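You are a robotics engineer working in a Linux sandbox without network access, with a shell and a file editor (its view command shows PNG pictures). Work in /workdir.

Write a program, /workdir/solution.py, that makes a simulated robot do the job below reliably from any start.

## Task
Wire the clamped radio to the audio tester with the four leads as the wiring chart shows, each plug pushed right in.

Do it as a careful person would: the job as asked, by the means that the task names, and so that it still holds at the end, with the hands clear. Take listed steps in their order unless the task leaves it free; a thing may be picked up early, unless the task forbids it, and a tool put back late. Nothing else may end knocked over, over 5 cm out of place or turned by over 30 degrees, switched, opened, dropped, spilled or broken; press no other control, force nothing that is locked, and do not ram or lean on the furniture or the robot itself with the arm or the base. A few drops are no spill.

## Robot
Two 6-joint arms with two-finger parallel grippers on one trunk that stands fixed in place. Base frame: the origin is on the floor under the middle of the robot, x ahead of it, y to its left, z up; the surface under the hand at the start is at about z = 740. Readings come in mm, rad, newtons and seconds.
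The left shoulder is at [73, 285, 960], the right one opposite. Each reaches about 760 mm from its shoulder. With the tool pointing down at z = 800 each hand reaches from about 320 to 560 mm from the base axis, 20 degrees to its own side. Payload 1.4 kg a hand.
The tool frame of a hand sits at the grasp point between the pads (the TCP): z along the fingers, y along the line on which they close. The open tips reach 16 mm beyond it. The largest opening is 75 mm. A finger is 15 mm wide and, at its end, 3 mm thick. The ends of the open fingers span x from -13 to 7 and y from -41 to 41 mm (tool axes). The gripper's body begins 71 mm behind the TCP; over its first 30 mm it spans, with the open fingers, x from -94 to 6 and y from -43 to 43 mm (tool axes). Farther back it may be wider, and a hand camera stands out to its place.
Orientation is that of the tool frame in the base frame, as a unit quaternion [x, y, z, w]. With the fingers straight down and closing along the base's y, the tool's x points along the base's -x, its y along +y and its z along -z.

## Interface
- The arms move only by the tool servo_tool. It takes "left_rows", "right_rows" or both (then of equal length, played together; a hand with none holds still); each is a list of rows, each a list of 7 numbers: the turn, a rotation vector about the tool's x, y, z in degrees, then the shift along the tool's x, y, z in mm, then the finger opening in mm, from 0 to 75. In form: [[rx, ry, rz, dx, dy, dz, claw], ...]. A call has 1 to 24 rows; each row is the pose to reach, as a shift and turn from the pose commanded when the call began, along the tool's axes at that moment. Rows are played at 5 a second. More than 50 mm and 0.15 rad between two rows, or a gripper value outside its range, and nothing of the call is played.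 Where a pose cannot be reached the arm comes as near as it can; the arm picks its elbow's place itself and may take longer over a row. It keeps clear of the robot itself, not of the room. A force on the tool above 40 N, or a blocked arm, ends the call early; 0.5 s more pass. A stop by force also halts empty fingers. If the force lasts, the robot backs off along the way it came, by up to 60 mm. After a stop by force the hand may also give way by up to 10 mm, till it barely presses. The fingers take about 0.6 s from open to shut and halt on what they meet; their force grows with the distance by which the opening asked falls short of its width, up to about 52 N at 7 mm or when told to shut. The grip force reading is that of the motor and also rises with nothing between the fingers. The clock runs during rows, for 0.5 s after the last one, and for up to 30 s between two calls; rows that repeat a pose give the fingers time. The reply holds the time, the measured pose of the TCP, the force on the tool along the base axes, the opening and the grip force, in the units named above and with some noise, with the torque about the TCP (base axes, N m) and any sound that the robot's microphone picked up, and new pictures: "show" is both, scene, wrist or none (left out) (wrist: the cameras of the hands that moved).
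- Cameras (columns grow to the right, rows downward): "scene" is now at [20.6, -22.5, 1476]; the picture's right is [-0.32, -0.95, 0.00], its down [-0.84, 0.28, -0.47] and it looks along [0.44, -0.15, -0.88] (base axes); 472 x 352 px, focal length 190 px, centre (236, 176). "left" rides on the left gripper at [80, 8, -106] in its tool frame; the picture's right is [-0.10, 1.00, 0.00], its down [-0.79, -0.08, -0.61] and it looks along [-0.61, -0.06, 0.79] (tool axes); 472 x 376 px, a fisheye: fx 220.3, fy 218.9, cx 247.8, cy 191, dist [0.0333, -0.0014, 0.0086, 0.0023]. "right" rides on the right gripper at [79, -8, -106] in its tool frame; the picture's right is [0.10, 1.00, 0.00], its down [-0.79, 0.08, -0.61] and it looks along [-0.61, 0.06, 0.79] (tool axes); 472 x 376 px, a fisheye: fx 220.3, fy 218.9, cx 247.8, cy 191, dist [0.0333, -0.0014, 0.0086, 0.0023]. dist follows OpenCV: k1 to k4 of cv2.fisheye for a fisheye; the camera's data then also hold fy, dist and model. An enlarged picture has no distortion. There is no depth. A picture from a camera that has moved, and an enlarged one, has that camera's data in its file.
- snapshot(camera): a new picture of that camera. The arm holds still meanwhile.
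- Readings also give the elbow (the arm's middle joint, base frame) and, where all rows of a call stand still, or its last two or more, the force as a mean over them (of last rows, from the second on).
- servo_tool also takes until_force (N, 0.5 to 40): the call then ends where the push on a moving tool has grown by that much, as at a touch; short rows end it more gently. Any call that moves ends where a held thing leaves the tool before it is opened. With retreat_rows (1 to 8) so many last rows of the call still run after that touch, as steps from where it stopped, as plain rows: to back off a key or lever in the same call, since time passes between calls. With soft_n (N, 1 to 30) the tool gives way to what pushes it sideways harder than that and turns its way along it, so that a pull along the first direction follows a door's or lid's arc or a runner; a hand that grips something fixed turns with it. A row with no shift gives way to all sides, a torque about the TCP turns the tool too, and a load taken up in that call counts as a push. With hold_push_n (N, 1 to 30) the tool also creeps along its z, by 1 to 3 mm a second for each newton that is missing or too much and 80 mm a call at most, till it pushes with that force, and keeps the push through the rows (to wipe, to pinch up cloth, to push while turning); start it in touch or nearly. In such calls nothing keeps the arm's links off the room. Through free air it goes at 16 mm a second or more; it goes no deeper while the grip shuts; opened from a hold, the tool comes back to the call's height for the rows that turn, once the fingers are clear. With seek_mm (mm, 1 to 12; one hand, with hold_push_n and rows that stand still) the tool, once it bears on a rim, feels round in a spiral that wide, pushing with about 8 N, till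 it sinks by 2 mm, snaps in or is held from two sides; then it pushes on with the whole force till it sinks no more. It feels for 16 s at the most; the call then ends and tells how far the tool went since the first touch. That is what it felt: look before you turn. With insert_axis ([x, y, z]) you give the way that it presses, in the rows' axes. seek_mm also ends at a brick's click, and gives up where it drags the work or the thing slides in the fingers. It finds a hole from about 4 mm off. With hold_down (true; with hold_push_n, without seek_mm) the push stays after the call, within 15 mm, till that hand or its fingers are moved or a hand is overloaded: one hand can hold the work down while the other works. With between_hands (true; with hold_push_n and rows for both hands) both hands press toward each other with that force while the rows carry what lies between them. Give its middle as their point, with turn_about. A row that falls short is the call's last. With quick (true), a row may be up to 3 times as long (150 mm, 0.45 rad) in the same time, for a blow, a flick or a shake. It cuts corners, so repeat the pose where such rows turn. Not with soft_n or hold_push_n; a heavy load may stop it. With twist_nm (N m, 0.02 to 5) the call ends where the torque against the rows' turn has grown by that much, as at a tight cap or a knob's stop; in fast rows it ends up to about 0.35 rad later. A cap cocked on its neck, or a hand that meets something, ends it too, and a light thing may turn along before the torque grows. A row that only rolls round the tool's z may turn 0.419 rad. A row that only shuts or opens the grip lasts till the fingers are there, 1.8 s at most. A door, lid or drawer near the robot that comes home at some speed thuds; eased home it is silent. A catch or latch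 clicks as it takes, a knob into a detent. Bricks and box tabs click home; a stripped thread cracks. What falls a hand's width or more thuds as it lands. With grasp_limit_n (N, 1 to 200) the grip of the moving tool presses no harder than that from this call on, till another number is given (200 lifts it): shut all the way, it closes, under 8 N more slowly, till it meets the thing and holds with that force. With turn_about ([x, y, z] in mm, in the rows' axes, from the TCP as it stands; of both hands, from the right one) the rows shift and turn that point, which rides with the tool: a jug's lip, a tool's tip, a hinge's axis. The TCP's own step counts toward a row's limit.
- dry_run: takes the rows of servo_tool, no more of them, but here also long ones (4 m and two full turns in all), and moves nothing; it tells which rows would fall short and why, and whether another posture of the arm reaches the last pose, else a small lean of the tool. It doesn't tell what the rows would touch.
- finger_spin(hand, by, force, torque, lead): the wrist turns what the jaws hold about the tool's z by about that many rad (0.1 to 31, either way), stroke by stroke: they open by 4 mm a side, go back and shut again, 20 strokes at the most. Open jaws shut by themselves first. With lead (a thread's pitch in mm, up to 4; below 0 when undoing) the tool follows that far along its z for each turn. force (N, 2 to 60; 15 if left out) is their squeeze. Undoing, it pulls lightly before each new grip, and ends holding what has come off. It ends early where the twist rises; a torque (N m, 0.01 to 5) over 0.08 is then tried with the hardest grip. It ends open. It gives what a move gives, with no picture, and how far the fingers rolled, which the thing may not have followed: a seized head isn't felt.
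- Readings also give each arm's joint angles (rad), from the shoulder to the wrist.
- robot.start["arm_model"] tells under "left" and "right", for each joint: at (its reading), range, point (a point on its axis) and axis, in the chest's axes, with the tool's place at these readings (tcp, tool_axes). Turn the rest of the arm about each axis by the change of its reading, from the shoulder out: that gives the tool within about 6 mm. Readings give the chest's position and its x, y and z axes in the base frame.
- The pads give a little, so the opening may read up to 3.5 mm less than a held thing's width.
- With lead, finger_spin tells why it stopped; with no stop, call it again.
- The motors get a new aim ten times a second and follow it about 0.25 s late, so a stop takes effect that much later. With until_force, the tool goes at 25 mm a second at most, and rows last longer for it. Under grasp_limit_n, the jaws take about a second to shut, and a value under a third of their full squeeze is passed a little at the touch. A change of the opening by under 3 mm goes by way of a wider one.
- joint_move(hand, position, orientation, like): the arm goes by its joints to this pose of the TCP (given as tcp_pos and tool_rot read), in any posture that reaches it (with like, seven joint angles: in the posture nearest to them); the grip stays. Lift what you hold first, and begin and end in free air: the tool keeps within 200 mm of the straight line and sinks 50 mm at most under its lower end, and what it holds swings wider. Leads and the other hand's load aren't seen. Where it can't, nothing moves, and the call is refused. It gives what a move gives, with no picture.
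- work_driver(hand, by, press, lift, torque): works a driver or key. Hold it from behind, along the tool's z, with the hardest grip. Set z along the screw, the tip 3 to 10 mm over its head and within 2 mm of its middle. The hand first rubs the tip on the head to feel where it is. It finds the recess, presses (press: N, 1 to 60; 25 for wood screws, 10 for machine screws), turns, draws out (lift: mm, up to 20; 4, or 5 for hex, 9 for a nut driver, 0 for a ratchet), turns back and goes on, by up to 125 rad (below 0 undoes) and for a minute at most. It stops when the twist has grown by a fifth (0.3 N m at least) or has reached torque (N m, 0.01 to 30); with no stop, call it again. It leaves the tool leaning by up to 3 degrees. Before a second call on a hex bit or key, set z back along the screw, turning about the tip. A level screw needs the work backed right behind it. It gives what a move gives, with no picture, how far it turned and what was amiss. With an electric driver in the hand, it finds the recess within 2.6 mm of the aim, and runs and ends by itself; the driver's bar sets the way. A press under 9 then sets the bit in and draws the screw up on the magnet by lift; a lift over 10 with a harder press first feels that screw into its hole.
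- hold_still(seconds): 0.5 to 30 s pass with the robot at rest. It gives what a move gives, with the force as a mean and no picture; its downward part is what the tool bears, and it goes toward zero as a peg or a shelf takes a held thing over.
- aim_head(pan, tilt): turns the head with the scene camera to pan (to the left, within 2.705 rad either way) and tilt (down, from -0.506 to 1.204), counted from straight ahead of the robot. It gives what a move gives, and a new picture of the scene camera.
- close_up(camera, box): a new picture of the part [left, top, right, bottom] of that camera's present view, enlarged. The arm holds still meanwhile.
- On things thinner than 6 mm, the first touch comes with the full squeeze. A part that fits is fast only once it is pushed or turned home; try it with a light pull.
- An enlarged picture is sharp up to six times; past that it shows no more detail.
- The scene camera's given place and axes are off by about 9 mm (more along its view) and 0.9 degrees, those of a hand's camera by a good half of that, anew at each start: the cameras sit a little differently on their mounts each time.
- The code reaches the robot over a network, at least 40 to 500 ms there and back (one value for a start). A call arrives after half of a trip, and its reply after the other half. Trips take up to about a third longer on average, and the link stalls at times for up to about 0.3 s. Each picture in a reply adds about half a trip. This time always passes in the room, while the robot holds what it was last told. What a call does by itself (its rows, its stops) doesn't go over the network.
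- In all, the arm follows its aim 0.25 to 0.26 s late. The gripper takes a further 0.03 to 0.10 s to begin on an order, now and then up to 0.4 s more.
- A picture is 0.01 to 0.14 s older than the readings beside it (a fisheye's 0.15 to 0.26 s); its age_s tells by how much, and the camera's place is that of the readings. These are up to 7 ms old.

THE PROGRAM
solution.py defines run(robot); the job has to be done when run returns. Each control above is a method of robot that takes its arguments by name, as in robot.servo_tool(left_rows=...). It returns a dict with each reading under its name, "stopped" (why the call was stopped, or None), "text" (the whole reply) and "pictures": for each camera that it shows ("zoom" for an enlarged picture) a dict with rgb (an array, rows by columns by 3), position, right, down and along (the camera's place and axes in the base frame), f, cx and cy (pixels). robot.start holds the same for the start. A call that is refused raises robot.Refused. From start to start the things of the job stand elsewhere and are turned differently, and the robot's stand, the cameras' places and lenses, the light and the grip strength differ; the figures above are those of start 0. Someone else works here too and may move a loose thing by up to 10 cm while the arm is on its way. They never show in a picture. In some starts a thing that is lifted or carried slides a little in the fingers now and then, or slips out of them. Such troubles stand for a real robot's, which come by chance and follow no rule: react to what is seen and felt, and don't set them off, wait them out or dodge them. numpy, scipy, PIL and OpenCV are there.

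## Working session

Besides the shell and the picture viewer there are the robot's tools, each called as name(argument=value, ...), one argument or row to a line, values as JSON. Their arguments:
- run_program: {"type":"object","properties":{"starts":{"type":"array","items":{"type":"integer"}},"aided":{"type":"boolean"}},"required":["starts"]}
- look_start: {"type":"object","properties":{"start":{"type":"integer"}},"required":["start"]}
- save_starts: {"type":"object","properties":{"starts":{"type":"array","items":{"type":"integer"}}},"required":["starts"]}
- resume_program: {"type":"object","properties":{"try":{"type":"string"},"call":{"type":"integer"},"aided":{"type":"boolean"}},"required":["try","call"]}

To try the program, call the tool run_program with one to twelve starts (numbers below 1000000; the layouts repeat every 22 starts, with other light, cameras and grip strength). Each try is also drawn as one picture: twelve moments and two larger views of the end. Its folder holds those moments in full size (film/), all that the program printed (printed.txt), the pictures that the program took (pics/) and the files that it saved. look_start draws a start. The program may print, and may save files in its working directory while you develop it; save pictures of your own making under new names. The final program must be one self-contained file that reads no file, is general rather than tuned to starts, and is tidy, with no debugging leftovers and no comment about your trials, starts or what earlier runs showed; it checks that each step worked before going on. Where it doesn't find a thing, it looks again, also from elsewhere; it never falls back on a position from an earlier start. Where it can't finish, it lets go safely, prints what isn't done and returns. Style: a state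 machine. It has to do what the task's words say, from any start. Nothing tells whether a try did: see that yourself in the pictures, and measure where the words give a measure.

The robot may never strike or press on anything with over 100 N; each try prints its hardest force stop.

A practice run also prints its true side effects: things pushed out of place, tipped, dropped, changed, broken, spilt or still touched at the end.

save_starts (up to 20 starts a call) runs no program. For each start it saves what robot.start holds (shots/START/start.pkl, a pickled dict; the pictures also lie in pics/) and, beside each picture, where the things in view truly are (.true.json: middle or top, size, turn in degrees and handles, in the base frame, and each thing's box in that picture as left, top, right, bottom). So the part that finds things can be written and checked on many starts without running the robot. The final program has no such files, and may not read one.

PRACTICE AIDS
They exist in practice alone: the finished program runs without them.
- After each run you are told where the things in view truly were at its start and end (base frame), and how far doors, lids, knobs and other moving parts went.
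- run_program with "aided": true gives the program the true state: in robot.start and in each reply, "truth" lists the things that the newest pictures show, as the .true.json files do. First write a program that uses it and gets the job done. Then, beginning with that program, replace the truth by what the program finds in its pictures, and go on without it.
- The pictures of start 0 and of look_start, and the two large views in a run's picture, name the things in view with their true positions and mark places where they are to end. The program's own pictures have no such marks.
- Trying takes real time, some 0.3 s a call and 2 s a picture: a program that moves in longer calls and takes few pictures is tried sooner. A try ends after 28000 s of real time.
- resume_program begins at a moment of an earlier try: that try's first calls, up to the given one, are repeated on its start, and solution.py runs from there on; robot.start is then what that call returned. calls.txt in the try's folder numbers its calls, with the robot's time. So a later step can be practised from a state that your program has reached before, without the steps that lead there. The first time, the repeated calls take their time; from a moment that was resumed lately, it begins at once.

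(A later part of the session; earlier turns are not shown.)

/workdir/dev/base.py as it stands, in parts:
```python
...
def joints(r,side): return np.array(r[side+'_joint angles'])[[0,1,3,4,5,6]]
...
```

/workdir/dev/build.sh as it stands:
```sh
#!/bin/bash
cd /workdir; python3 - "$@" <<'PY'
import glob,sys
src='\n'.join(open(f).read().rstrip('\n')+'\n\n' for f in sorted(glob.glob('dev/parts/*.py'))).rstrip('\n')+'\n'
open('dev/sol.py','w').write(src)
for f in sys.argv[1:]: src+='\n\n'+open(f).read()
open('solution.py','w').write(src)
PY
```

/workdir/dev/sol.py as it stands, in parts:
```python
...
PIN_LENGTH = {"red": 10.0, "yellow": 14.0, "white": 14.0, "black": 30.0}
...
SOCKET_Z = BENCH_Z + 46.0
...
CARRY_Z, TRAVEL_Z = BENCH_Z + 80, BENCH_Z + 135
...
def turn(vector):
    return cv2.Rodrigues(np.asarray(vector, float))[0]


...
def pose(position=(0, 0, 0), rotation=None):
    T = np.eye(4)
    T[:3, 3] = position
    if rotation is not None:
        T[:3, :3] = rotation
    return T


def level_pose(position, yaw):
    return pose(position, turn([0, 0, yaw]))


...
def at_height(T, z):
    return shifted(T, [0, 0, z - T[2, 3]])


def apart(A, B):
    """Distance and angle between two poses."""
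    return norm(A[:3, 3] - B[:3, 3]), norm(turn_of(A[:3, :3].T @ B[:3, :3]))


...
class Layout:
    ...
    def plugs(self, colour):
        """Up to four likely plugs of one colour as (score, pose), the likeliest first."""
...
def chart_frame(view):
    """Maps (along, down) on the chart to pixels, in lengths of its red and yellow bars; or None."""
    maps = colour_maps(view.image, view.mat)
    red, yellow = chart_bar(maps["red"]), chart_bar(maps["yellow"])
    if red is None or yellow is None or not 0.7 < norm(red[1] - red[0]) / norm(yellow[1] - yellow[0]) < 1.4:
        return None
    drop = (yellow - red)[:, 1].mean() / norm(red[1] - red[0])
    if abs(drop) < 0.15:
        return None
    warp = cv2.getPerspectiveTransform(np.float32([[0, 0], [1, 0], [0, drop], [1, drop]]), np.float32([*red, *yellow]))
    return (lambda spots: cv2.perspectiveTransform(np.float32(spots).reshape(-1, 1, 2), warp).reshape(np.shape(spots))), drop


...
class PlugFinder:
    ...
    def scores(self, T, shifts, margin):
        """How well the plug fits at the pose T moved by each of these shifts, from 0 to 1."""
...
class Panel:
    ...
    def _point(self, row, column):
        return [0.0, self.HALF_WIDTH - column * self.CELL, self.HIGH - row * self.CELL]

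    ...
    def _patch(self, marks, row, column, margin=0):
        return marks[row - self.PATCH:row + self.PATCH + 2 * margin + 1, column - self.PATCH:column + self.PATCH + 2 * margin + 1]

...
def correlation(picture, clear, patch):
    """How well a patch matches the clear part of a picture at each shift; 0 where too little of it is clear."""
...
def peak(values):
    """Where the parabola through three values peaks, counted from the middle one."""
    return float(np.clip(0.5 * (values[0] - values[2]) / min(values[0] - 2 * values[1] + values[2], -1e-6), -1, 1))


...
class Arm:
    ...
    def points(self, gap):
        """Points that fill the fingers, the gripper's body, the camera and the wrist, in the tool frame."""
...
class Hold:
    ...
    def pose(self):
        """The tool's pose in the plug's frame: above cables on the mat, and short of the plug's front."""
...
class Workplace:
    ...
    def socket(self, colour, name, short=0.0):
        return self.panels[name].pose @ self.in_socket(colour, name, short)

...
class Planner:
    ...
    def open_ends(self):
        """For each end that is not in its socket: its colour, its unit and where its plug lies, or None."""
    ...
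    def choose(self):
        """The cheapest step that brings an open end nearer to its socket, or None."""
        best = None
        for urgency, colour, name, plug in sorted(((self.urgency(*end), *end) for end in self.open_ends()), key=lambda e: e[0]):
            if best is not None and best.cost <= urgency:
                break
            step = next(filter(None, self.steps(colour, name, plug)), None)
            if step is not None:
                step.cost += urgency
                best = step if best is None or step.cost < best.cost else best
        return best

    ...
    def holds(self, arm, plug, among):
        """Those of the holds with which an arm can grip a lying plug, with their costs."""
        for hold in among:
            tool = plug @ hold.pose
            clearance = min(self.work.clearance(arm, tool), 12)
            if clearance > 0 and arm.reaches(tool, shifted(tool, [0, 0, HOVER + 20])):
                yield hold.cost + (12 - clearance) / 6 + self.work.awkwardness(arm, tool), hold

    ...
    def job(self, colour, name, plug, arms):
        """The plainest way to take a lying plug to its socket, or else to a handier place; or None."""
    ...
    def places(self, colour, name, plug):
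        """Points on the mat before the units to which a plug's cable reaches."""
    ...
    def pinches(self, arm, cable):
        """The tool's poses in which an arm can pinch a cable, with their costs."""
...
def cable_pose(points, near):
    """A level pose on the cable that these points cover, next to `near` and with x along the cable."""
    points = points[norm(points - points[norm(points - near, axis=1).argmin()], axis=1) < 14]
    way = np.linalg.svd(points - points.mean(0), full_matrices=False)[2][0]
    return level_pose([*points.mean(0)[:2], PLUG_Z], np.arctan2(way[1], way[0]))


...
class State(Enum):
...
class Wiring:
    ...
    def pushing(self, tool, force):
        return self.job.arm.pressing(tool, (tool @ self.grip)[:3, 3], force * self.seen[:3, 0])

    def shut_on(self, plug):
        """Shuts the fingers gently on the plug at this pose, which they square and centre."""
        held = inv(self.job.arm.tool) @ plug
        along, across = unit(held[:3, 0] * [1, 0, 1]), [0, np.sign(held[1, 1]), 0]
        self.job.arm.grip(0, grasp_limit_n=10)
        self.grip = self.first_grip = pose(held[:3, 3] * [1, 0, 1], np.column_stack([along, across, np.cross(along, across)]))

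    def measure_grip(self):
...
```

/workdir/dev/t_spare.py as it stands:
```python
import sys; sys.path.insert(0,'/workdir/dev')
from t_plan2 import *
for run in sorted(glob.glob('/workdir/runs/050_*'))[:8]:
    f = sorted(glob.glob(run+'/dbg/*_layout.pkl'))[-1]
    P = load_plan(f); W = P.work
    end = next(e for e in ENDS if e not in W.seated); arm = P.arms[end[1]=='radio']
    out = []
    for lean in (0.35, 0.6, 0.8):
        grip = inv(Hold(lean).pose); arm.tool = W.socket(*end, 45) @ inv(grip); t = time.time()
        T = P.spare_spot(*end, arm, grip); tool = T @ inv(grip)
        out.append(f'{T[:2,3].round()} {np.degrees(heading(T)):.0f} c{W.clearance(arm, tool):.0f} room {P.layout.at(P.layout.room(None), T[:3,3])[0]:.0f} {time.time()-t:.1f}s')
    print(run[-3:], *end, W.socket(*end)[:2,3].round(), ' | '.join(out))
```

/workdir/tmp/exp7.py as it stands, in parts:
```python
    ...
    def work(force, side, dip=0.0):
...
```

```bash
cd /workdir; python3 - <<'EOF'
import sys; sys.path.insert(0,'dev'); from sub import sub
sub('60_plan', ("for yaw in (0, 0.6, -0.6) if point[0]", "for yaw in (0, 0.6, -0.6, 1.1, -1.1) if point[0]"))
EOF
bash dev/build.sh; python3 dev/t_spare.py; for x in "45_panel 47" "45_panel 72" "60_plan 121" "70_machine 113" "70_machine 143" "70_machine 148" "70_machine 149" "70_machine 408"; do set -- $x; sed -n "$2p" dev/parts/$1.py; done; awk 'length>120 {print FILENAME": "FNR": "length}' dev/parts/*.py | wc -l
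```

```text
329 black tester [ 483. -377.] [ 401. -390.] -0 c33 room 61 0.3s | [ 401. -390.] -0 c44 room 61 0.2s | [ 401. -390.] -0 c34 room 61 0.2s
332 black tester [ 436. -324.] [ 356. -337.] 1 c16 room 52 0.3s | [ 356. -337.] -34 c13 room 52 0.3s | [ 356. -337.] -62 c32 room 52 0.3s
339 black tester [ 433. -271.] [ 353. -275.] -1 c11 room 29 0.3s | [ 353. -275.] -36 c12 room 29 0.3s | [ 353. -275.] -64 c31 room 29 0.3s
350 black tester [ 483. -270.] [ 400. -282.] -1 c32 room 58 0.3s | [ 400. -282.] -1 c43 room 58 0.3s | [ 400. -282.] -1 c33 room 58 0.3s
354 black tester [ 435. -323.] [ 354. -316.] 0 c14 room 29 0.3s | [ 310. -316.] -63 c22 room 48 0.3s | [ 332. -316.] -63 c26 room 38 0.3s
355 black tester [ 434. -269.] [ 361. -269.] -0 c21 room 42 0.2s | [ 361. -269.] 63 c35 room 42 0.2s | [ 361. -269.] 63 c34 room 42 0.2s
356 black tester [ 435. -374.] [ 353. -375.] -1 c12 room 40 0.3s | [ 353. -375.] -36 c13 room 40 0.3s | [ 331. -375.] -64 c28 room 49 0.3s
357 black tester [ 484. -426.] [ 406. -437.] -0 c28 room 55 0.2s | [ 406. -437.] -0 c39 room 55 0.2s | [ 406. -437.] -0 c39 room 55 0.3s
        return marks[row - self.PATCH:row + self.PATCH + 2 * margin + 1, column - self.PATCH:column + self.PATCH + 2 * margin + 1]
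                    seen.append(self._point(row + down - cells + peak(around[:, 1]), column + right - cells + peak(around[1])))
        for urgency, colour, name, plug in sorted(((self.urgency(*end), *end) for end in self.open_ends()), key=lambda e: e[0]):
        """Where to aim, from the middle of the hole: somewhere else after each miss, and high with the long pin, which dips."""
        self.grip = self.first_grip = pose(held[:3, 3] * [1, 0, 1], np.column_stack([along, across, np.cross(along, across)]))
        spot = pose(self.work.socket(colour, self.job.unit, PIN_LENGTH[colour] + 70)[:3, 3] + [0, 0, CARRY_Z + 12 - SOCKET_Z])
        tools = [spot @ pose(rotation=turn([0, share * self.job.hold.lean, 0])) @ inv(self.grip) for share in (0.8, 0.6, 0.4, 0.2)]
        It comes down close to the panel, so that crossing cables end up under the plug; after a miss it presses them lower."""
25
```

```bash
cd /workdir; awk 'length>120 {print FILENAME": "FNR": "$0}' dev/parts/*.py | sed 's/dev.parts.//'; cat dev/build.sh
```

```text
30_scene.py: 187:             arcs = trail[-1] + self.PACE * np.cumsum(np.dstack([np.cos(yaw + turns), np.sin(yaw + turns), 0 * turns]), 1)
35_chart.py: 26:     return (lambda spots: cv2.perspectiveTransform(np.float32(spots).reshape(-1, 1, 2), warp).reshape(np.shape(spots))), drop
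40_plug.py: 108:         scores = np.array([self.scores(guess @ pose(rotation=turn(vector)), shifts @ turn(vector), 1.5) - 0.1 * norm(vector)
45_panel.py: 47:         return marks[row - self.PATCH:row + self.PATCH + 2 * margin + 1, column - self.PATCH:column + self.PATCH + 2 * margin + 1]
45_panel.py: 54:         return [correlation(self._patch(marks, *box, cells), self._patch(clear, *box, cells), self._patch(self.marks, *box))
45_panel.py: 72:                     seen.append(self._point(row + down - cells + peak(around[:, 1]), column + right - cells + peak(around[1])))
50_arm.py: 148:         """Lowers the hand from above T till it bears on the mat; a stop well above T comes from the joints' friction."""
60_plan.py: 82:         routes = ([goal], [np.r_[goal[0], arm.joints[1:]], goal], [np.r_[arm.joints[0], goal[1:]], goal], [*folded, goal])
60_plan.py: 94:                     [*product((0, 10), (False, True)), *product(range(20, 46, 5), [False])]), key=lambda hold: hold.cost)
60_plan.py: 102:         found = [(score - 0.15 * sum(job.colour == colour and apart(T, job.plug)[0] < 12 for job in self.work.phantoms), T)
60_plan.py: 121:         for urgency, colour, name, plug in sorted(((self.urgency(*end), *end) for end in self.open_ends()), key=lambda e: e[0]):
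60_plan.py: 202:             options += [(cost + stretch, True, arm, hold) for cost, hold in islice(self.holds(arm, plug, pushing[arm]), 8)]
60_plan.py: 252:         spots = [level_pose(point, yaw) for point in self.places(colour, name, plug) for yaw in (0, 0.6, -0.6, 1.3, -1.3)
60_plan.py: 253:                  if norm((point - giver.pivots[0])[:2]) < 600 and any(norm((point - arm.pivots[0])[:2]) < 590 for arm in takers)]
60_plan.py: 282:                 for grip, pinch in sorted(self.pinches(arm, cable_pose(points, points[k])), key=lambda option: option[0])[:1]:
70_machine.py: 113:         """Where to aim, from the middle of the hole: somewhere else after each miss, and high with the long pin, which dips."""
70_machine.py: 114:         return np.add(self.SEARCH[self.work.misses[self.end] % len(self.SEARCH)], (0, 1.2 * (self.job.colour == "black")))
70_machine.py: 143:         self.grip = self.first_grip = pose(held[:3, 3] * [1, 0, 1], np.column_stack([along, across, np.cross(along, across)]))
70_machine.py: 146:         """Finds the plug in the fingers, tipped down to stand out against the mat, and checks that it can be pushed home."""
70_machine.py: 148:         spot = pose(self.work.socket(colour, self.job.unit, PIN_LENGTH[colour] + 70)[:3, 3] + [0, 0, CARRY_Z + 12 - SOCKET_Z])
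70_machine.py: 149:         tools = [spot @ pose(rotation=turn([0, share * self.job.hold.lean, 0])) @ inv(self.grip) for share in (0.8, 0.6, 0.4, 0.2)]
70_machine.py: 408:         It comes down close to the panel, so that crossing cables end up under the plug; after a miss it presses them lower."""
70_machine.py: 428:         landed = self.miss[0] > depth - 8 and min(norm(self.miss[1:]), norm(self.miss[1:] - self.aside)) < 2.8 + depth / 15
70_machine.py: 434:         The peak is kept short, or the arm would count as blocked. Tells whether the force ebbed as gently as it rose."""
70_machine.py: 455:         return State.REGRIP if self.miss[0] > 0.56 * PIN_LENGTH[self.job.colour] and not self.regripped else State.BACK_OFF
#!/bin/bash
cd /workdir; python3 - "$@" <<'PY'
import glob,sys
src='\n'.join(open(f).read().rstrip('\n')+'\n\n' for f in sorted(glob.glob('dev/parts/*.py'))).rstrip('\n')+'\n'
open('dev/sol.py','w').write(src)
for f in sys.argv[1:]: src+='\n\n'+open(f).read()
open('solution.py','w').write(src)
PY
```

```bash
cd /workdir; cp dev/sol.py tmp/before.py; python3 - <<'EOF'
import sys; sys.path.insert(0,'dev'); from sub import sub
sub('30_scene', ('''            arcs = trail[-1] + self.PACE * np.cumsum(np.dstack([np.cos(yaw + turns), np.sin(yaw + turns), 0 * turns]), 1)
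''', '''            paces = np.dstack([np.cos(yaw + turns), np.sin(yaw + turns), 0 * turns])
            arcs = trail[-1] + self.PACE * np.cumsum(paces, 1)
'''))
sub('35_chart', ('''    return (lambda spots: cv2.perspectiveTransform(np.float32(spots).reshape(-1, 1, 2), warp).reshape(np.shape(spots))), drop
''', '''
    def to_pixels(spots):
        return cv2.perspectiveTransform(np.float32(spots).reshape(-1, 1, 2), warp).reshape(np.shape(spots))
    return to_pixels, drop
'''), ('''    """Maps (along, down) on the chart to pixels, in lengths of its red and yellow bars; or None."""''',
 '''    """A map from (along, down) on the chart to pixels, and the yellow bar's `down`; or None.

    Both count in lengths of the red bar, from its left end."""'''))
sub('40_plug', ('''        scores = np.array([self.scores(guess @ pose(rotation=turn(vector)), shifts @ turn(vector), 1.5) - 0.1 * norm(vector)
                           for vector in turns])
''', '''        scores = np.array([self.scores(guess @ pose(rotation=turn(vector)), shifts @ turn(vector), 1.5)
                           - 0.1 * norm(vector) for vector in turns])
'''))
sub('45_panel', ('''        return marks[row - self.PATCH:row + self.PATCH + 2 * margin + 1, column - self.PATCH:column + self.PATCH + 2 * margin + 1]
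''', '''        beyond = self.PATCH + 2 * margin + 1
        return marks[row - self.PATCH:row + beyond, column - self.PATCH:column + beyond]
'''), ('''        return [correlation(self._patch(marks, *box, cells), self._patch(clear, *box, cells), self._patch(self.marks, *box))
                for box in self.patches], cells
''', '''        return [correlation(self._patch(marks, *box, cells), self._patch(clear, *box, cells),
                            self._patch(self.marks, *box)) for box in self.patches], cells
'''), ('''                    seen.append(self._point(row + down - cells + peak(around[:, 1]), column + right - cells + peak(around[1])))
''', '''                    seen.append(self._point(row + down - cells + peak(around[:, 1]),
                                            column + right - cells + peak(around[1])))
'''))
sub('50_arm', ('''"""Lowers the hand from above T till it bears on the mat; a stop well above T comes from the joints' friction."""''',
 '''"""Lowers the hand from above T till it bears on the mat; a stop well above T comes of the joints' friction."""'''))
sub('60_plan', ('''        routes = ([goal], [np.r_[goal[0], arm.joints[1:]], goal], [np.r_[arm.joints[0], goal[1:]], goal], [*folded, goal])
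''', '''        routes = ([goal], [np.r_[goal[0], arm.joints[1:]], goal], [np.r_[arm.joints[0], goal[1:]], goal],
                  [*folded, goal])
'''), ('''                    [*product((0, 10), (False, True)), *product(range(20, 46, 5), [False])]), key=lambda hold: hold.cost)
''', '''                    [*product((0, 10), (False, True)), *product(range(20, 46, 5), [False])]),
                   key=lambda hold: hold.cost)
'''), ('''        found = [(score - 0.15 * sum(job.colour == colour and apart(T, job.plug)[0] < 12 for job in self.work.phantoms), T)
                 for score, T in self.layout.plugs(colour)]
''', '''        phantoms = [job.plug for job in self.work.phantoms if job.colour == colour]
        found = [(score - 0.15 * sum(apart(T, X)[0] < 12 for X in phantoms), T)
                 for score, T in self.layout.plugs(colour)]
'''), ('''        best = None
        for urgency, colour, name, plug in sorted(((self.urgency(*end), *end) for end in self.open_ends()), key=lambda e: e[0]):
''', '''        best, ends = None, [(self.urgency(*end), *end) for end in self.open_ends()]
        for urgency, colour, name, plug in sorted(ends, key=lambda end: end[0]):
'''), ('''            options += [(cost + stretch, True, arm, hold) for cost, hold in islice(self.holds(arm, plug, pushing[arm]), 8)]
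''', '''            options += [(cost + stretch, True, arm, hold)
                        for cost, hold in islice(self.holds(arm, plug, pushing[arm]), 8)]
'''), ('''        spots = [level_pose(point, yaw) for point in self.places(colour, name, plug) for yaw in (0, 0.6, -0.6, 1.3, -1.3)
                 if norm((point - giver.pivots[0])[:2]) < 600 and any(norm((point - arm.pivots[0])[:2]) < 590 for arm in takers)]
''', '''        points = [point for point in self.places(colour, name, plug) if norm((point - giver.pivots[0])[:2]) < 600
                  and any(norm((point - arm.pivots[0])[:2]) < 590 for arm in takers)]
        spots = [level_pose(point, yaw) for point in points for yaw in (0, 0.6, -0.6, 1.3, -1.3)]
'''), ('''                for grip, pinch in sorted(self.pinches(arm, cable_pose(points, points[k])), key=lambda option: option[0])[:1]:
''', '''                pinches = sorted(self.pinches(arm, cable_pose(points, points[k])), key=lambda option: option[0])
                for grip, pinch in pinches[:1]:
'''))
sub('70_machine', ('''        """Where to aim, from the middle of the hole: somewhere else after each miss, and high with the long pin, which dips."""
        return np.add(self.SEARCH[self.work.misses[self.end] % len(self.SEARCH)], (0, 1.2 * (self.job.colour == "black")))
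''', '''        """Where to aim, from the hole's middle: elsewhere after each miss, and high with the long pin, which dips."""
        search = self.SEARCH[self.work.misses[self.end] % len(self.SEARCH)]
        return np.add(search, (0, 1.2 * (self.job.colour == "black")))
'''), ('''        self.job.arm.grip(0, grasp_limit_n=10)
        self.grip = self.first_grip = pose(held[:3, 3] * [1, 0, 1], np.column_stack([along, across, np.cross(along, across)]))
''', '''        axes = np.column_stack([along, across, np.cross(along, across)])
        self.job.arm.grip(0, grasp_limit_n=10)
        self.grip = self.first_grip = pose(held[:3, 3] * [1, 0, 1], axes)
'''), ('''"""Finds the plug in the fingers, tipped down to stand out against the mat, and checks that it can be pushed home."""''',
'''"""Finds the plug in the fingers, tipped down to stand out against the mat, and checks that it can go home."""'''),
('''        spot = pose(self.work.socket(colour, self.job.unit, PIN_LENGTH[colour] + 70)[:3, 3] + [0, 0, CARRY_Z + 12 - SOCKET_Z])
        tools = [spot @ pose(rotation=turn([0, share * self.job.hold.lean, 0])) @ inv(self.grip) for share in (0.8, 0.6, 0.4, 0.2)]
''', '''        spot = at_height(pose(self.work.socket(*self.end, PIN_LENGTH[colour] + 70)[:3, 3]), CARRY_Z + 12)
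        tools = [spot @ pose(rotation=turn([0, share * self.job.hold.lean, 0])) @ inv(self.grip)
                 for share in (0.8, 0.6, 0.4, 0.2)]
'''), ('''It comes down close to the panel, so that crossing cables end up under the plug; after a miss it presses them lower."""''',
'''It comes down close to the panel, to get crossing cables under the plug; after a miss it sweeps them lower."""'''),
('''        landed = self.miss[0] > depth - 8 and min(norm(self.miss[1:]), norm(self.miss[1:] - self.aside)) < 2.8 + depth / 15
''', '''        off = min(norm(self.miss[1:]), norm(self.miss[1:] - self.aside))
        landed = self.miss[0] > depth - 8 and off < 2.8 + depth / 15
'''), ('''The peak is kept short, or the arm would count as blocked. Tells whether the force ebbed as gently as it rose."""''',
'''The peak is kept short, or the arm would count as blocked. Tells whether the force ebbed without a stop."""'''),
('''        return State.REGRIP if self.miss[0] > 0.56 * PIN_LENGTH[self.job.colour] and not self.regripped else State.BACK_OFF
''', '''        stays = self.miss[0] > 0.56 * PIN_LENGTH[self.job.colour]
        return State.REGRIP if stays and not self.regripped else State.BACK_OFF
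'''))
EOF
bash dev/build.sh; awk 'length>120 {print FILENAME": "FNR": "length}' dev/parts/*.py; python3 -m pyflakes dev/sol.py 2>&1 | head; python3 - <<'EOF'
import ast, difflib
a,b=[ast.unparse(ast.parse(open(f).read())).splitlines() for f in ('/workdir/tmp/before.py','/workdir/dev/sol.py')]
print(sum(1 for l in difflib.unified_diff(a,b,n=0) if l[0] in '+-'))
EOF
python3 dev/t_plan2.py 050_start339 9 20 93 97 112
```

```text
python3.13: No module named pyflakes
54
9 Job 6.3 white tester right at [ 389. -238.] -96 lean 20 roll 0 face 444 0.8s
20 Tug 12.0 white radio left [392.  31.] by [ 12. -69.] face 444 1.3s
93 Job 53.7 black tester left at [506. 212.] 24 lean 25 roll -7 spot [ 265. -225.] -74 face 444 1.4s
97 Job 53.2 black tester left at [ 275. -184.] -90 lean 35 roll 0 spot [375. -75.] 0 face 444 3.1s
112 Job 51.3 black tester right at [386. -60.] -30 lean 30 roll 7 face 444 0.2s
```

```bash
cd /workdir; python3 - <<'EOF'
import ast, re, collections
src=open('dev/sol.py').read(); t=ast.parse(src)
words=collections.Counter(re.findall(r'[A-Za-z_]\w*', re.sub(r'"""[\s\S]*?"""|#.*','',src)))
defs=set()
for n in ast.walk(t):
    if isinstance(n,(ast.FunctionDef,ast.ClassDef)): defs.add(n.name)
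    elif isinstance(n,ast.alias): defs.add(n.asname or n.name)
    elif isinstance(n,ast.Name) and isinstance(n.ctx,ast.Store): defs.add(n.id)
    elif isinstance(n,ast.Attribute) and isinstance(n.ctx,ast.Store): defs.add(n.attr)
print([d for d in sorted(defs) if words[d]<2])
for f in ast.walk(t):
    if isinstance(f,ast.FunctionDef):
        st={n.id for n in ast.walk(f) if isinstance(n,ast.Name) and isinstance(n.ctx,ast.Store)}|{a.arg for a in f.args.args}
        ld={n.id for n in ast.walk(f) if isinstance(n,ast.Name) and isinstance(n.ctx,ast.Load)}
        if st-ld-{'_','self'}: print(f.name, st-ld-{'_'})
EOF
bash dev/build.sh dev/hook.py
```

```text
['approach', 'back_off', 'carry', 'enter', 'finish', 'grasp', 'inspect', 'line_up', 'look_again', 'push', 'recover', 'regrip', 'relay', 'release', 'seat', 'survey']
sight {'foot'}
```

run_program(
  starts=[361,363,364,365,366,367,368,369,370,371,372,373],
  aided=true,
)

```text
start 361: the program ran to its end; ended at 586 s after 382 calls; force stops 0; side effects: none; picture: runs/051_start361/film.png
truly, at the start (base frame, mm): black lead middle [338.0, 168.0, 742.0]; black plug middle [489.0, 263.0, 747.0], turned -68.0 degrees; black plug middle [512.0, 207.0, 747.0], turned -68.0 degrees; red lead middle [273.0, -181.0, 743.0]; red plug middle [291.0, 73.0, 747.0], turned -4.0 degrees; red plug middle [256.0, -435.0, 747.0], turned 176.0 degrees; yellow lead middle [361.0, -219.0, 743.0]; yellow plug middle [350.0, -3.0, 747.0], turned 3.0 degrees; yellow plug middle [371.0, -436.0, 747.0], turned -177.0 degrees; white lead middle [412.0, -75.0, 743.0]; white plug middle [426.0, 96.0, 747.0], turned -5.0 degrees; white plug middle [397.0, -246.0, 747.0], turned 175.0 degrees; wiring chart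 middle [727.0, -194.0, 913.0], turned -91.0 degrees
truly, at the end (base frame, mm): black lead middle [331.0, -108.0, 769.0]; black plug middle [447.0, 61.0, 786.0], turned -90.0 degrees; black plug middle [447.0, -273.0, 786.0], turned -90.0 degrees; red lead middle [335.0, -66.0, 764.0]; red plug middle [437.0, 103.0, 786.0], turned -90.0 degrees; red plug middle [436.0, -189.0, 785.0], turned -90.0 degrees; yellow lead middle [338.0, -121.0, 758.0]; yellow plug middle [439.0, -23.0, 786.0], turned -90.0 degrees; yellow plug middle [439.0, -231.0, 786.0], turned -90.0 degrees; white lead middle [355.0, -59.0, 766.0]; white plug middle [439.0, 19.0, 786.0], turned -90.0 degrees; white plug middle [439.0, -147.0, 786.0], turned -90.0 degrees

start 363: the program ran to its end; ended at 609 s after 373 calls; force stops 0; side effects: none; picture: runs/051_start363/film.png
truly, at the start (base frame, mm): black lead middle [562.0, 55.0, 742.0]; black plug middle [729.0, -19.0, 747.0], turned -93.0 degrees; red lead middle [355.0, -281.0, 743.0]; red plug middle [309.0, -30.0, 747.0], turned 10.0 degrees; red plug middle [400.0, -532.0, 747.0], turned -170.0 degrees; yellow lead middle [454.0, -290.0, 743.0]; yellow plug middle [464.0, -74.0, 747.0], turned -3.0 degrees; yellow plug middle [444.0, -507.0, 747.0], turned 177.0 degrees; white lead middle [418.0, -264.0, 743.0]; white plug middle [425.0, -92.0, 747.0], turned -2.0 degrees; white plug middle [411.0, -436.0, 747.0], turned 178.0 degrees; top tool cabinet drawer middle [607.0, 600.0, 872.0], slid to 0.0 (shut 0.0, open 375.0); second tool cabinet drawer middle [607.0, 600.0, 779.0], slid to 0.0 (shut 0.0, open 375.0)
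truly, at the end (base frame, mm): black lead middle [380.0, -249.0, 766.0]; black plug middle [497.0, -423.0, 786.0], turned -90.0 degrees; red lead middle [374.0, -193.0, 758.0]; red plug middle [487.0, -47.0, 785.0], turned -90.0 degrees; red plug middle [486.0, -339.0, 785.0], turned -90.0 degrees; yellow lead middle [389.0, -281.0, 759.0]; yellow plug middle [489.0, -173.0, 786.0], turned -90.0 degrees; yellow plug middle [489.0, -381.0, 786.0], turned -90.0 degrees; white lead middle [405.0, -211.0, 766.0]; white plug middle [489.0, -131.0, 786.0], turned -90.0 degrees; white plug middle [489.0, -297.0, 786.0], turned -90.0 degrees
truly, parts that move: top tool cabinet drawer slides from 0 (shut) to 375 (open) mm: 0 at the start, 0 to 0 on the way, 0 at the end; second tool cabinet drawer slides from 0 (shut) to 375 (open) mm: 0 at the start, 0 to 0 on the way, 0 at the end

start 364: the program ran to its end; ended at 667 s after 339 calls; force stops 0; side effects: none; picture: runs/051_start364/film.png
truly, at the start (base frame, mm): black lead middle [402.0, 15.0, 742.0]; black plug middle [546.0, 121.0, 747.0], turned -63.0 degrees; black plug middle [572.0, 67.0, 747.0], turned -63.0 degrees; red lead middle [369.0, -277.0, 743.0]; red plug middle [308.0, -30.0, 747.0], turned 14.0 degrees; red plug middle [430.0, -524.0, 747.0], turned -166.0 degrees; yellow lead middle [483.0, -291.0, 744.0]; yellow plug middle [472.0, -75.0, 747.0], turned 1.0 degrees; yellow plug middle [482.0, -507.0, 747.0], turned 180.0 degrees; white lead middle [475.0, -372.0, 743.0]; white plug middle [434.0, -205.0, 747.0], turned 13.0 degrees; white plug middle [518.0, -538.0, 747.0], turned -163.0 degrees; top tool cabinet drawer middle [607.0, 600.0, 872.0], slid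 to 0.0 (shut 0.0, open 375.0); second tool cabinet drawer middle [607.0, 600.0, 779.0], slid to 0.0 (shut 0.0, open 375.0)
truly, at the end (base frame, mm): black lead middle [377.0, -256.0, 764.0]; black plug middle [497.0, -89.0, 786.0], turned -90.0 degrees; black plug middle [497.0, -423.0, 786.0], turned -90.0 degrees; red lead middle [387.0, -218.0, 756.0]; red plug middle [487.0, -47.0, 786.0], turned -90.0 degrees; red plug middle [486.0, -339.0, 785.0], turned -90.0 degrees; yellow lead middle [389.0, -277.0, 759.0]; yellow plug middle [489.0, -173.0, 786.0], turned -90.0 degrees; yellow plug middle [489.0, -381.0, 786.0], turned 28.0 degrees; white lead middle [409.0, -221.0, 762.0]; white plug middle [489.0, -131.0, 786.0], turned -90.0 degrees; white plug middle [489.0, -297.0, 786.0], turned -90.0 degrees
truly, parts that move: top tool cabinet drawer slides from 0 (shut) to 375 (open) mm: 0 at the start, 0 to 0 on the way, 0 at the end; second tool cabinet drawer slides from 0 (shut) to 375 (open) mm: 0 at the start, 0 to 0 on the way, 0 at the end

start 365: the program ran to its end; ended at 657 s after 432 calls; force stops 0; side effects: none; picture: runs/051_start365/film.png
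truly, at the start (base frame, mm): black lead middle [449.0, 306.0, 742.0]; black plug middle [626.0, 284.0, 747.0], turned -107.0 degrees; black plug middle [608.0, 227.0, 747.0], turned -107.0 degrees; red lead middle [314.0, -44.0, 743.0]; red plug middle [318.0, 211.0, 747.0], turned -1.0 degrees; red plug middle [309.0, -299.0, 747.0], turned 179.0 degrees; yellow lead middle [433.0, -128.0, 743.0]; yellow plug middle [385.0, 83.0, 747.0], turned 13.0 degrees; yellow plug middle [481.0, -340.0, 747.0], turned -167.0 degrees; white lead middle [455.0, -53.0, 743.0]; white plug middle [465.0, 119.0, 747.0], turned -3.0 degrees; white plug middle [445.0, -225.0, 748.0], turned 176.0 degrees
truly, at the end (base frame, mm): black lead middle [371.0, -53.0, 761.0]; black plug middle [497.0, -223.0, 786.0], turned -90.0 degrees; black plug middle [497.0, 111.0, 786.0], turned -90.0 degrees; red lead middle [374.0, 8.0, 759.0]; red plug middle [487.0, 153.0, 786.0], turned -90.0 degrees; red plug middle [487.0, -139.0, 785.0], turned -90.0 degrees; yellow lead middle [385.0, -76.0, 761.0]; yellow plug middle [489.0, 27.0, 785.0], turned -90.0 degrees; yellow plug middle [489.0, -181.0, 786.0], turned -90.0 degrees; white lead middle [405.0, -11.0, 768.0]; white plug middle [489.0, 69.0, 786.0], turned -90.0 degrees; white plug middle [489.0, -97.0, 786.0], turned -90.0 degrees
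GRASP: the fingers did not shut on the plug alone

start 366: the program ran to its end; ended at 736 s after 419 calls; force stops 0; side effects: none; picture: runs/051_start366/film.png
truly, at the start (base frame, mm): black lead middle [537.0, 188.0, 742.0]; black plug middle [681.0, 160.0, 747.0], turned -83.0 degrees; red lead middle [290.0, -167.0, 743.0]; red plug middle [271.0, 86.0, 747.0], turned 4.0 degrees; red plug middle [308.0, -419.0, 747.0], turned -175.0 degrees; yellow lead middle [319.0, -56.0, 743.0]; yellow plug middle [364.0, 155.0, 747.0], turned -13.0 degrees; yellow plug middle [268.0, -265.0, 747.0], turned 169.0 degrees; white lead middle [416.0, -22.0, 743.0]; white plug middle [414.0, 150.0, 747.0], turned 1.0 degrees; white plug middle [418.0, -194.0, 747.0], turned -179.0 degrees; wiring chart middle [703.0, -184.0, 913.0], turned -96.0 degrees; top tool cabinet drawer middle [557.0, 750.0, 872.0], slid to 0.0 (shut 0.0, open 375.0)
truly, at the end (base frame, mm): black lead middle [333.0, -104.0, 778.0]; black plug middle [447.0, 61.0, 786.0], turned -90.0 degrees; black plug middle [447.0, -273.0, 786.0], turned 36.0 degrees; red lead middle [336.0, -60.0, 760.0]; red plug middle [436.0, 103.0, 786.0], turned -89.0 degrees; red plug middle [436.0, -189.0, 785.0], turned -90.0 degrees; yellow lead middle [336.0, -119.0, 760.0]; yellow plug middle [439.0, -23.0, 786.0], turned -90.0 degrees; yellow plug middle [439.0, -231.0, 786.0], turned -90.0 degrees; white lead middle [356.0, -61.0, 763.0]; white plug middle [439.0, 19.0, 786.0], turned -90.0 degrees; white plug middle [439.0, -147.0, 786.0], turned -90.0 degrees
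truly, parts that move: top tool cabinet drawer slides from 0 (shut) to 375 (open) mm: 0 at the start, 0 to 0 on the way, 0 at the end
TUG: no cable is between the fingers
TUG: no cable is between the fingers

start 367: the program ran to its end; ended at 701 s after 404 calls; force stops 0; side effects: none; picture: runs/051_start367/film.png
truly, at the start (base frame, mm): black lead middle [453.0, 332.0, 725.0]; black plug middle [621.0, 282.0, 748.0], turned -117.0 degrees; black plug middle [593.0, 228.0, 747.0], turned -117.0 degrees; red lead middle [397.0, -93.0, 743.0]; red plug middle [390.0, 161.0, 747.0], turned 2.0 degrees; red plug middle [405.0, -348.0, 747.0], turned -178.0 degrees; yellow lead middle [271.0, -192.0, 743.0]; yellow plug middle [314.0, 21.0, 747.0], turned -11.0 degrees; yellow plug middle [228.0, -405.0, 747.0], turned 169.0 degrees; white lead middle [319.0, -128.0, 743.0]; white plug middle [358.0, 39.0, 747.0], turned -17.0 degrees; white plug middle [302.0, -299.0, 747.0], turned 180.0 degrees; wiring chart middle [697.0, -206.0, 913.0], turned -103.0 degrees; top tool cabinet drawer middle [557.0, 750.0, 872.0], slid to 0.0 (shut 0.0, open 375.0)
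truly, at the end (base frame, mm): black lead middle [299.0, -93.0, 765.0]; black plug middle [447.0, -273.0, 786.0], turned 136.0 degrees; black plug middle [447.0, 61.0, 786.0], turned 110.0 degrees; red lead middle [329.0, -25.0, 758.0]; red plug middle [436.0, 103.0, 786.0], turned -89.0 degrees; red plug middle [437.0, -189.0, 785.0], turned -90.0 degrees; yellow lead middle [335.0, -124.0, 760.0]; yellow plug middle [439.0, -23.0, 786.0], turned -90.0 degrees; yellow plug middle [439.0, -231.0, 786.0], turned -90.0 degrees; white lead middle [356.0, -68.0, 763.0]; white plug middle [439.0, 19.0, 785.0], turned -90.0 degrees; white plug middle [439.0, -147.0, 786.0], turned -90.0 degrees
truly, parts that move: top tool cabinet drawer slides from 0 (shut) to 375 (open) mm: 0 at the start, 0 to 0 on the way, 0 at the end
GRASP: the fingers do not get down to the plug

start 368: the program ran to its end; ended at 642 s after 338 calls; force stops 0; side effects: none; picture: runs/051_start368/film.png
truly, at the start (base frame, mm): black lead middle [500.0, 170.0, 742.0]; black plug middle [676.0, 146.0, 747.0], turned -107.0 degrees; black plug middle [658.0, 89.0, 747.0], turned -107.0 degrees; red lead middle [355.0, -212.0, 743.0]; red plug middle [349.0, 33.0, 747.0], turned 22.0 degrees; red plug middle [324.0, -463.0, 747.0], turned -177.0 degrees; yellow lead middle [382.0, -253.0, 744.0]; yellow plug middle [306.0, -55.0, 747.0], turned 20.0 degrees; yellow plug middle [405.0, -459.0, 747.0], turned -174.0 degrees; white lead middle [455.0, -296.0, 743.0]; white plug middle [427.0, -127.0, 747.0], turned 9.0 degrees; white plug middle [483.0, -466.0, 747.0], turned -171.0 degrees
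truly, at the end (base frame, mm): black lead middle [370.0, -203.0, 761.0]; black plug middle [497.0, -373.0, 786.0], turned -90.0 degrees; black plug middle [497.0, -39.0, 786.0], turned -90.0 degrees; red lead middle [375.0, -147.0, 758.0]; red plug middle [487.0, 3.0, 786.0], turned -90.0 degrees; red plug middle [486.0, -289.0, 785.0], turned -90.0 degrees; yellow lead middle [386.0, -223.0, 760.0]; yellow plug middle [489.0, -123.0, 786.0], turned -90.0 degrees; yellow plug middle [489.0, -331.0, 786.0], turned -90.0 degrees; white lead middle [406.0, -163.0, 764.0]; white plug middle [489.0, -81.0, 786.0], turned -90.0 degrees; white plug middle [489.0, -247.0, 786.0], turned -90.0 degrees

start 369: the program ran to its end; ended at 642 s after 379 calls; force stops 0; side effects: none; picture: runs/051_start369/film.png
truly, at the start (base frame, mm): black lead middle [440.0, 272.0, 732.0]; black plug middle [604.0, 206.0, 747.0], turned -122.0 degrees; black plug middle [572.0, 155.0, 747.0], turned -122.0 degrees; red lead middle [379.0, -131.0, 743.0]; red plug middle [388.0, 122.0, 747.0], turned 0.0 degrees; red plug middle [374.0, -385.0, 747.0], turned 177.0 degrees; yellow lead middle [380.0, -103.0, 743.0]; yellow plug middle [343.0, 110.0, 747.0], turned 9.0 degrees; yellow plug middle [416.0, -316.0, 747.0], turned -171.0 degrees; white lead middle [363.0, -212.0, 744.0]; white plug middle [396.0, -44.0, 748.0], turned -14.0 degrees; white plug middle [339.0, -382.0, 747.0], turned 171.0 degrees; top tool cabinet drawer middle [557.0, 700.0, 872.0], slid to 0.0 (shut 0.0, open 375.0); second tool cabinet drawer middle [557.0, 700.0, 779.0], slid to 0.0 (shut 0.0, open 375.0)
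truly, at the end (base frame, mm): black lead middle [357.0, -159.0, 773.0]; black plug middle [447.0, -323.0, 786.0], turned -90.0 degrees; black plug middle [447.0, 11.0, 786.0], turned -89.0 degrees; red lead middle [329.0, -105.0, 756.0]; red plug middle [436.0, 53.0, 785.0], turned -90.0 degrees; red plug middle [436.0, -239.0, 785.0], turned -90.0 degrees; yellow lead middle [338.0, -163.0, 759.0]; yellow plug middle [439.0, -73.0, 786.0], turned -90.0 degrees; yellow plug middle [439.0, -281.0, 786.0], turned -90.0 degrees; white lead middle [355.0, -111.0, 765.0]; white plug middle [439.0, -31.0, 786.0], turned -90.0 degrees; white plug middle [439.0, -197.0, 785.0], turned -90.0 degrees
truly, parts that move: top tool cabinet drawer slides from 0 (shut) to 375 (open) mm: 0 at the start, 0 to 0 on the way, 0 at the end; second tool cabinet drawer slides from 0 (shut) to 375 (open) mm: 0 at the start, 0 to 0 on the way, 0 at the end

start 370: the program ran to its end; ended at 518 s after 333 calls; force stops 0; side effects: none; picture: runs/051_start370/film.png
truly, at the start (base frame, mm): black lead middle [312.0, 15.0, 742.0]; black plug middle [480.0, 74.0, 747.0], turned -80.0 degrees; black plug middle [490.0, 15.0, 747.0], turned -80.0 degrees; red lead middle [298.0, -233.0, 743.0]; red plug middle [282.0, 21.0, 747.0], turned 4.0 degrees; red plug middle [314.0, -488.0, 747.0], turned -176.0 degrees; yellow lead middle [386.0, -280.0, 743.0]; yellow plug middle [373.0, -63.0, 747.0], turned 4.0 degrees; yellow plug middle [400.0, -497.0, 747.0], turned -176.0 degrees; white lead middle [438.0, -232.0, 743.0]; white plug middle [413.0, -61.0, 747.0], turned 8.0 degrees; white plug middle [463.0, -402.0, 747.0], turned -172.0 degrees;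 top tool cabinet drawer middle [607.0, 600.0, 872.0], slid to 0.0 (shut 0.0, open 375.0); second tool cabinet drawer middle [607.0, 600.0, 779.0], slid to 0.0 (shut 0.0, open 375.0)
truly, at the end (base frame, mm): black lead middle [378.0, -256.0, 764.0]; black plug middle [497.0, -89.0, 786.0], turned -90.0 degrees; black plug middle [497.0, -423.0, 786.0], turned -90.0 degrees; red lead middle [374.0, -190.0, 757.0]; red plug middle [486.0, -47.0, 785.0], turned -90.0 degrees; red plug middle [486.0, -339.0, 785.0], turned -90.0 degrees; yellow lead middle [385.0, -273.0, 759.0]; yellow plug middle [489.0, -173.0, 785.0], turned -90.0 degrees; yellow plug middle [489.0, -381.0, 786.0], turned -90.0 degrees; white lead middle [406.0, -210.0, 765.0]; white plug middle [489.0, -131.0, 786.0], turned -90.0 degrees; white plug middle [489.0, -297.0, 786.0], turned -90.0 degrees
truly, parts that move: top tool cabinet drawer slides from 0 (shut) to 375 (open) mm: 0 at the start, 0 to 0 on the way, 0 at the end; second tool cabinet drawer slides from 0 (shut) to 375 (open) mm: 0 at the start, 0 to 0 on the way, 0 at the end

start 371: the program ran to its end; ended at 580 s after 330 calls; force stops 0; side effects: none; picture: runs/051_start371/film.png
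truly, at the start (base frame, mm): black lead middle [342.0, 251.0, 739.0]; black plug middle [511.0, 197.0, 747.0], turned -117.0 degrees; black plug middle [484.0, 144.0, 747.0], turned -117.0 degrees; red lead middle [467.0, -223.0, 743.0]; red plug middle [479.0, 31.0, 747.0], turned -3.0 degrees; red plug middle [455.0, -478.0, 747.0], turned 177.0 degrees; yellow lead middle [355.0, -125.0, 743.0]; yellow plug middle [320.0, 90.0, 747.0], turned 9.0 degrees; yellow plug middle [390.0, -339.0, 747.0], turned -171.0 degrees; white lead middle [402.0, -263.0, 743.0]; white plug middle [400.0, -91.0, 747.0], turned 1.0 degrees; white plug middle [403.0, -435.0, 747.0], turned -179.0 degrees; top tool cabinet drawer middle [607.0, 700.0, 872.0], slid to 0.0 (shut 0.0, open 375.0)
truly, at the end (base frame, mm): black lead middle [378.0, -155.0, 763.0]; black plug middle [497.0, 11.0, 786.0], turned -90.0 degrees; black plug middle [497.0, -323.0, 786.0], turned -90.0 degrees; red lead middle [382.0, -77.0, 756.0]; red plug middle [487.0, 53.0, 786.0], turned -90.0 degrees; red plug middle [486.0, -239.0, 785.0], turned -90.0 degrees; yellow lead middle [385.0, -172.0, 759.0]; yellow plug middle [489.0, -73.0, 785.0], turned -90.0 degrees; yellow plug middle [489.0, -281.0, 786.0], turned -90.0 degrees; white lead middle [406.0, -113.0, 762.0]; white plug middle [489.0, -31.0, 786.0], turned -90.0 degrees; white plug middle [489.0, -197.0, 785.0], turned -90.0 degrees
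truly, parts that move: top tool cabinet drawer slides from 0 (shut) to 375 (open) mm: 0 at the start, 0 to 0 on the way, 0 at the end

start 372: the program ran to its end; ended at 614 s after 369 calls; force stops 0; side effects: none; picture: runs/051_start372/film.png
truly, at the start (base frame, mm): black lead middle [366.0, 297.0, 741.0]; black plug middle [535.0, 240.0, 747.0], turned -118.0 degrees; black plug middle [506.0, 187.0, 747.0], turned -118.0 degrees; red lead middle [422.0, -190.0, 744.0]; red plug middle [470.0, 56.0, 747.0], turned -5.0 degrees; red plug middle [381.0, -439.0, 747.0], turned 169.0 degrees; yellow lead middle [400.0, -134.0, 743.0]; yellow plug middle [380.0, 82.0, 747.0], turned 5.0 degrees; yellow plug middle [419.0, -350.0, 748.0], turned -175.0 degrees; white lead middle [438.0, -74.0, 743.0]; white plug middle [431.0, 95.0, 747.0], turned -5.0 degrees; white plug middle [449.0, -244.0, 747.0], turned 176.0 degrees
truly, at the end (base frame, mm): black lead middle [386.0, -106.0, 768.0]; black plug middle [497.0, 61.0, 786.0], turned -90.0 degrees; black plug middle [497.0, -273.0, 786.0], turned -90.0 degrees; red lead middle [390.0, -63.0, 756.0]; red plug middle [487.0, 103.0, 786.0], turned -90.0 degrees; red plug middle [486.0, -189.0, 785.0], turned -90.0 degrees; yellow lead middle [386.0, -122.0, 760.0]; yellow plug middle [489.0, -23.0, 786.0], turned -90.0 degrees; yellow plug middle [489.0, -231.0, 786.0], turned -90.0 degrees; white lead middle [407.0, -62.0, 762.0]; white plug middle [489.0, 19.0, 786.0], turned -90.0 degrees; white plug middle [489.0, -147.0, 786.0], turned -90.0 degrees

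start 373: the program ran to its end; ended at 880 s after 476 calls; force stops 0; side effects: none; picture: runs/051_start373/film.png
truly, at the start (base frame, mm): black lead middle [463.0, 184.0, 742.0]; black plug middle [638.0, 151.0, 747.0], turned -110.0 degrees; black plug middle [617.0, 95.0, 747.0], turned -110.0 degrees; red lead middle [338.0, -186.0, 743.0]; red plug middle [334.0, 68.0, 747.0], turned 1.0 degrees; red plug middle [341.0, -441.0, 747.0], turned -179.0 degrees; yellow lead middle [381.0, -212.0, 743.0]; yellow plug middle [366.0, 4.0, 747.0], turned 4.0 degrees; yellow plug middle [395.0, -429.0, 747.0], turned -176.0 degrees; white lead middle [460.0, -259.0, 743.0]; white plug middle [447.0, -88.0, 747.0], turned 4.0 degrees; white plug middle [473.0, -431.0, 747.0], turned -176.0 degrees
truly, at the end (base frame, mm): black lead middle [372.0, -248.0, 763.0]; black plug middle [497.0, -39.0, 786.0], turned -89.0 degrees; black plug middle [497.0, -373.0, 786.0], turned -30.0 degrees; red lead middle [375.0, -139.0, 759.0]; red plug middle [487.0, 3.0, 786.0], turned -90.0 degrees; red plug middle [487.0, -289.0, 786.0], turned -90.0 degrees; yellow lead middle [385.0, -222.0, 761.0]; yellow plug middle [489.0, -123.0, 786.0], turned -90.0 degrees; yellow plug middle [489.0, -331.0, 786.0], turned -90.0 degrees; white lead middle [405.0, -161.0, 765.0]; white plug middle [489.0, -81.0, 786.0], turned -90.0 degrees; white plug middle [489.0, -247.0, 786.0], turned -90.0 degrees
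BACK_OFF: the plug does not go in
```

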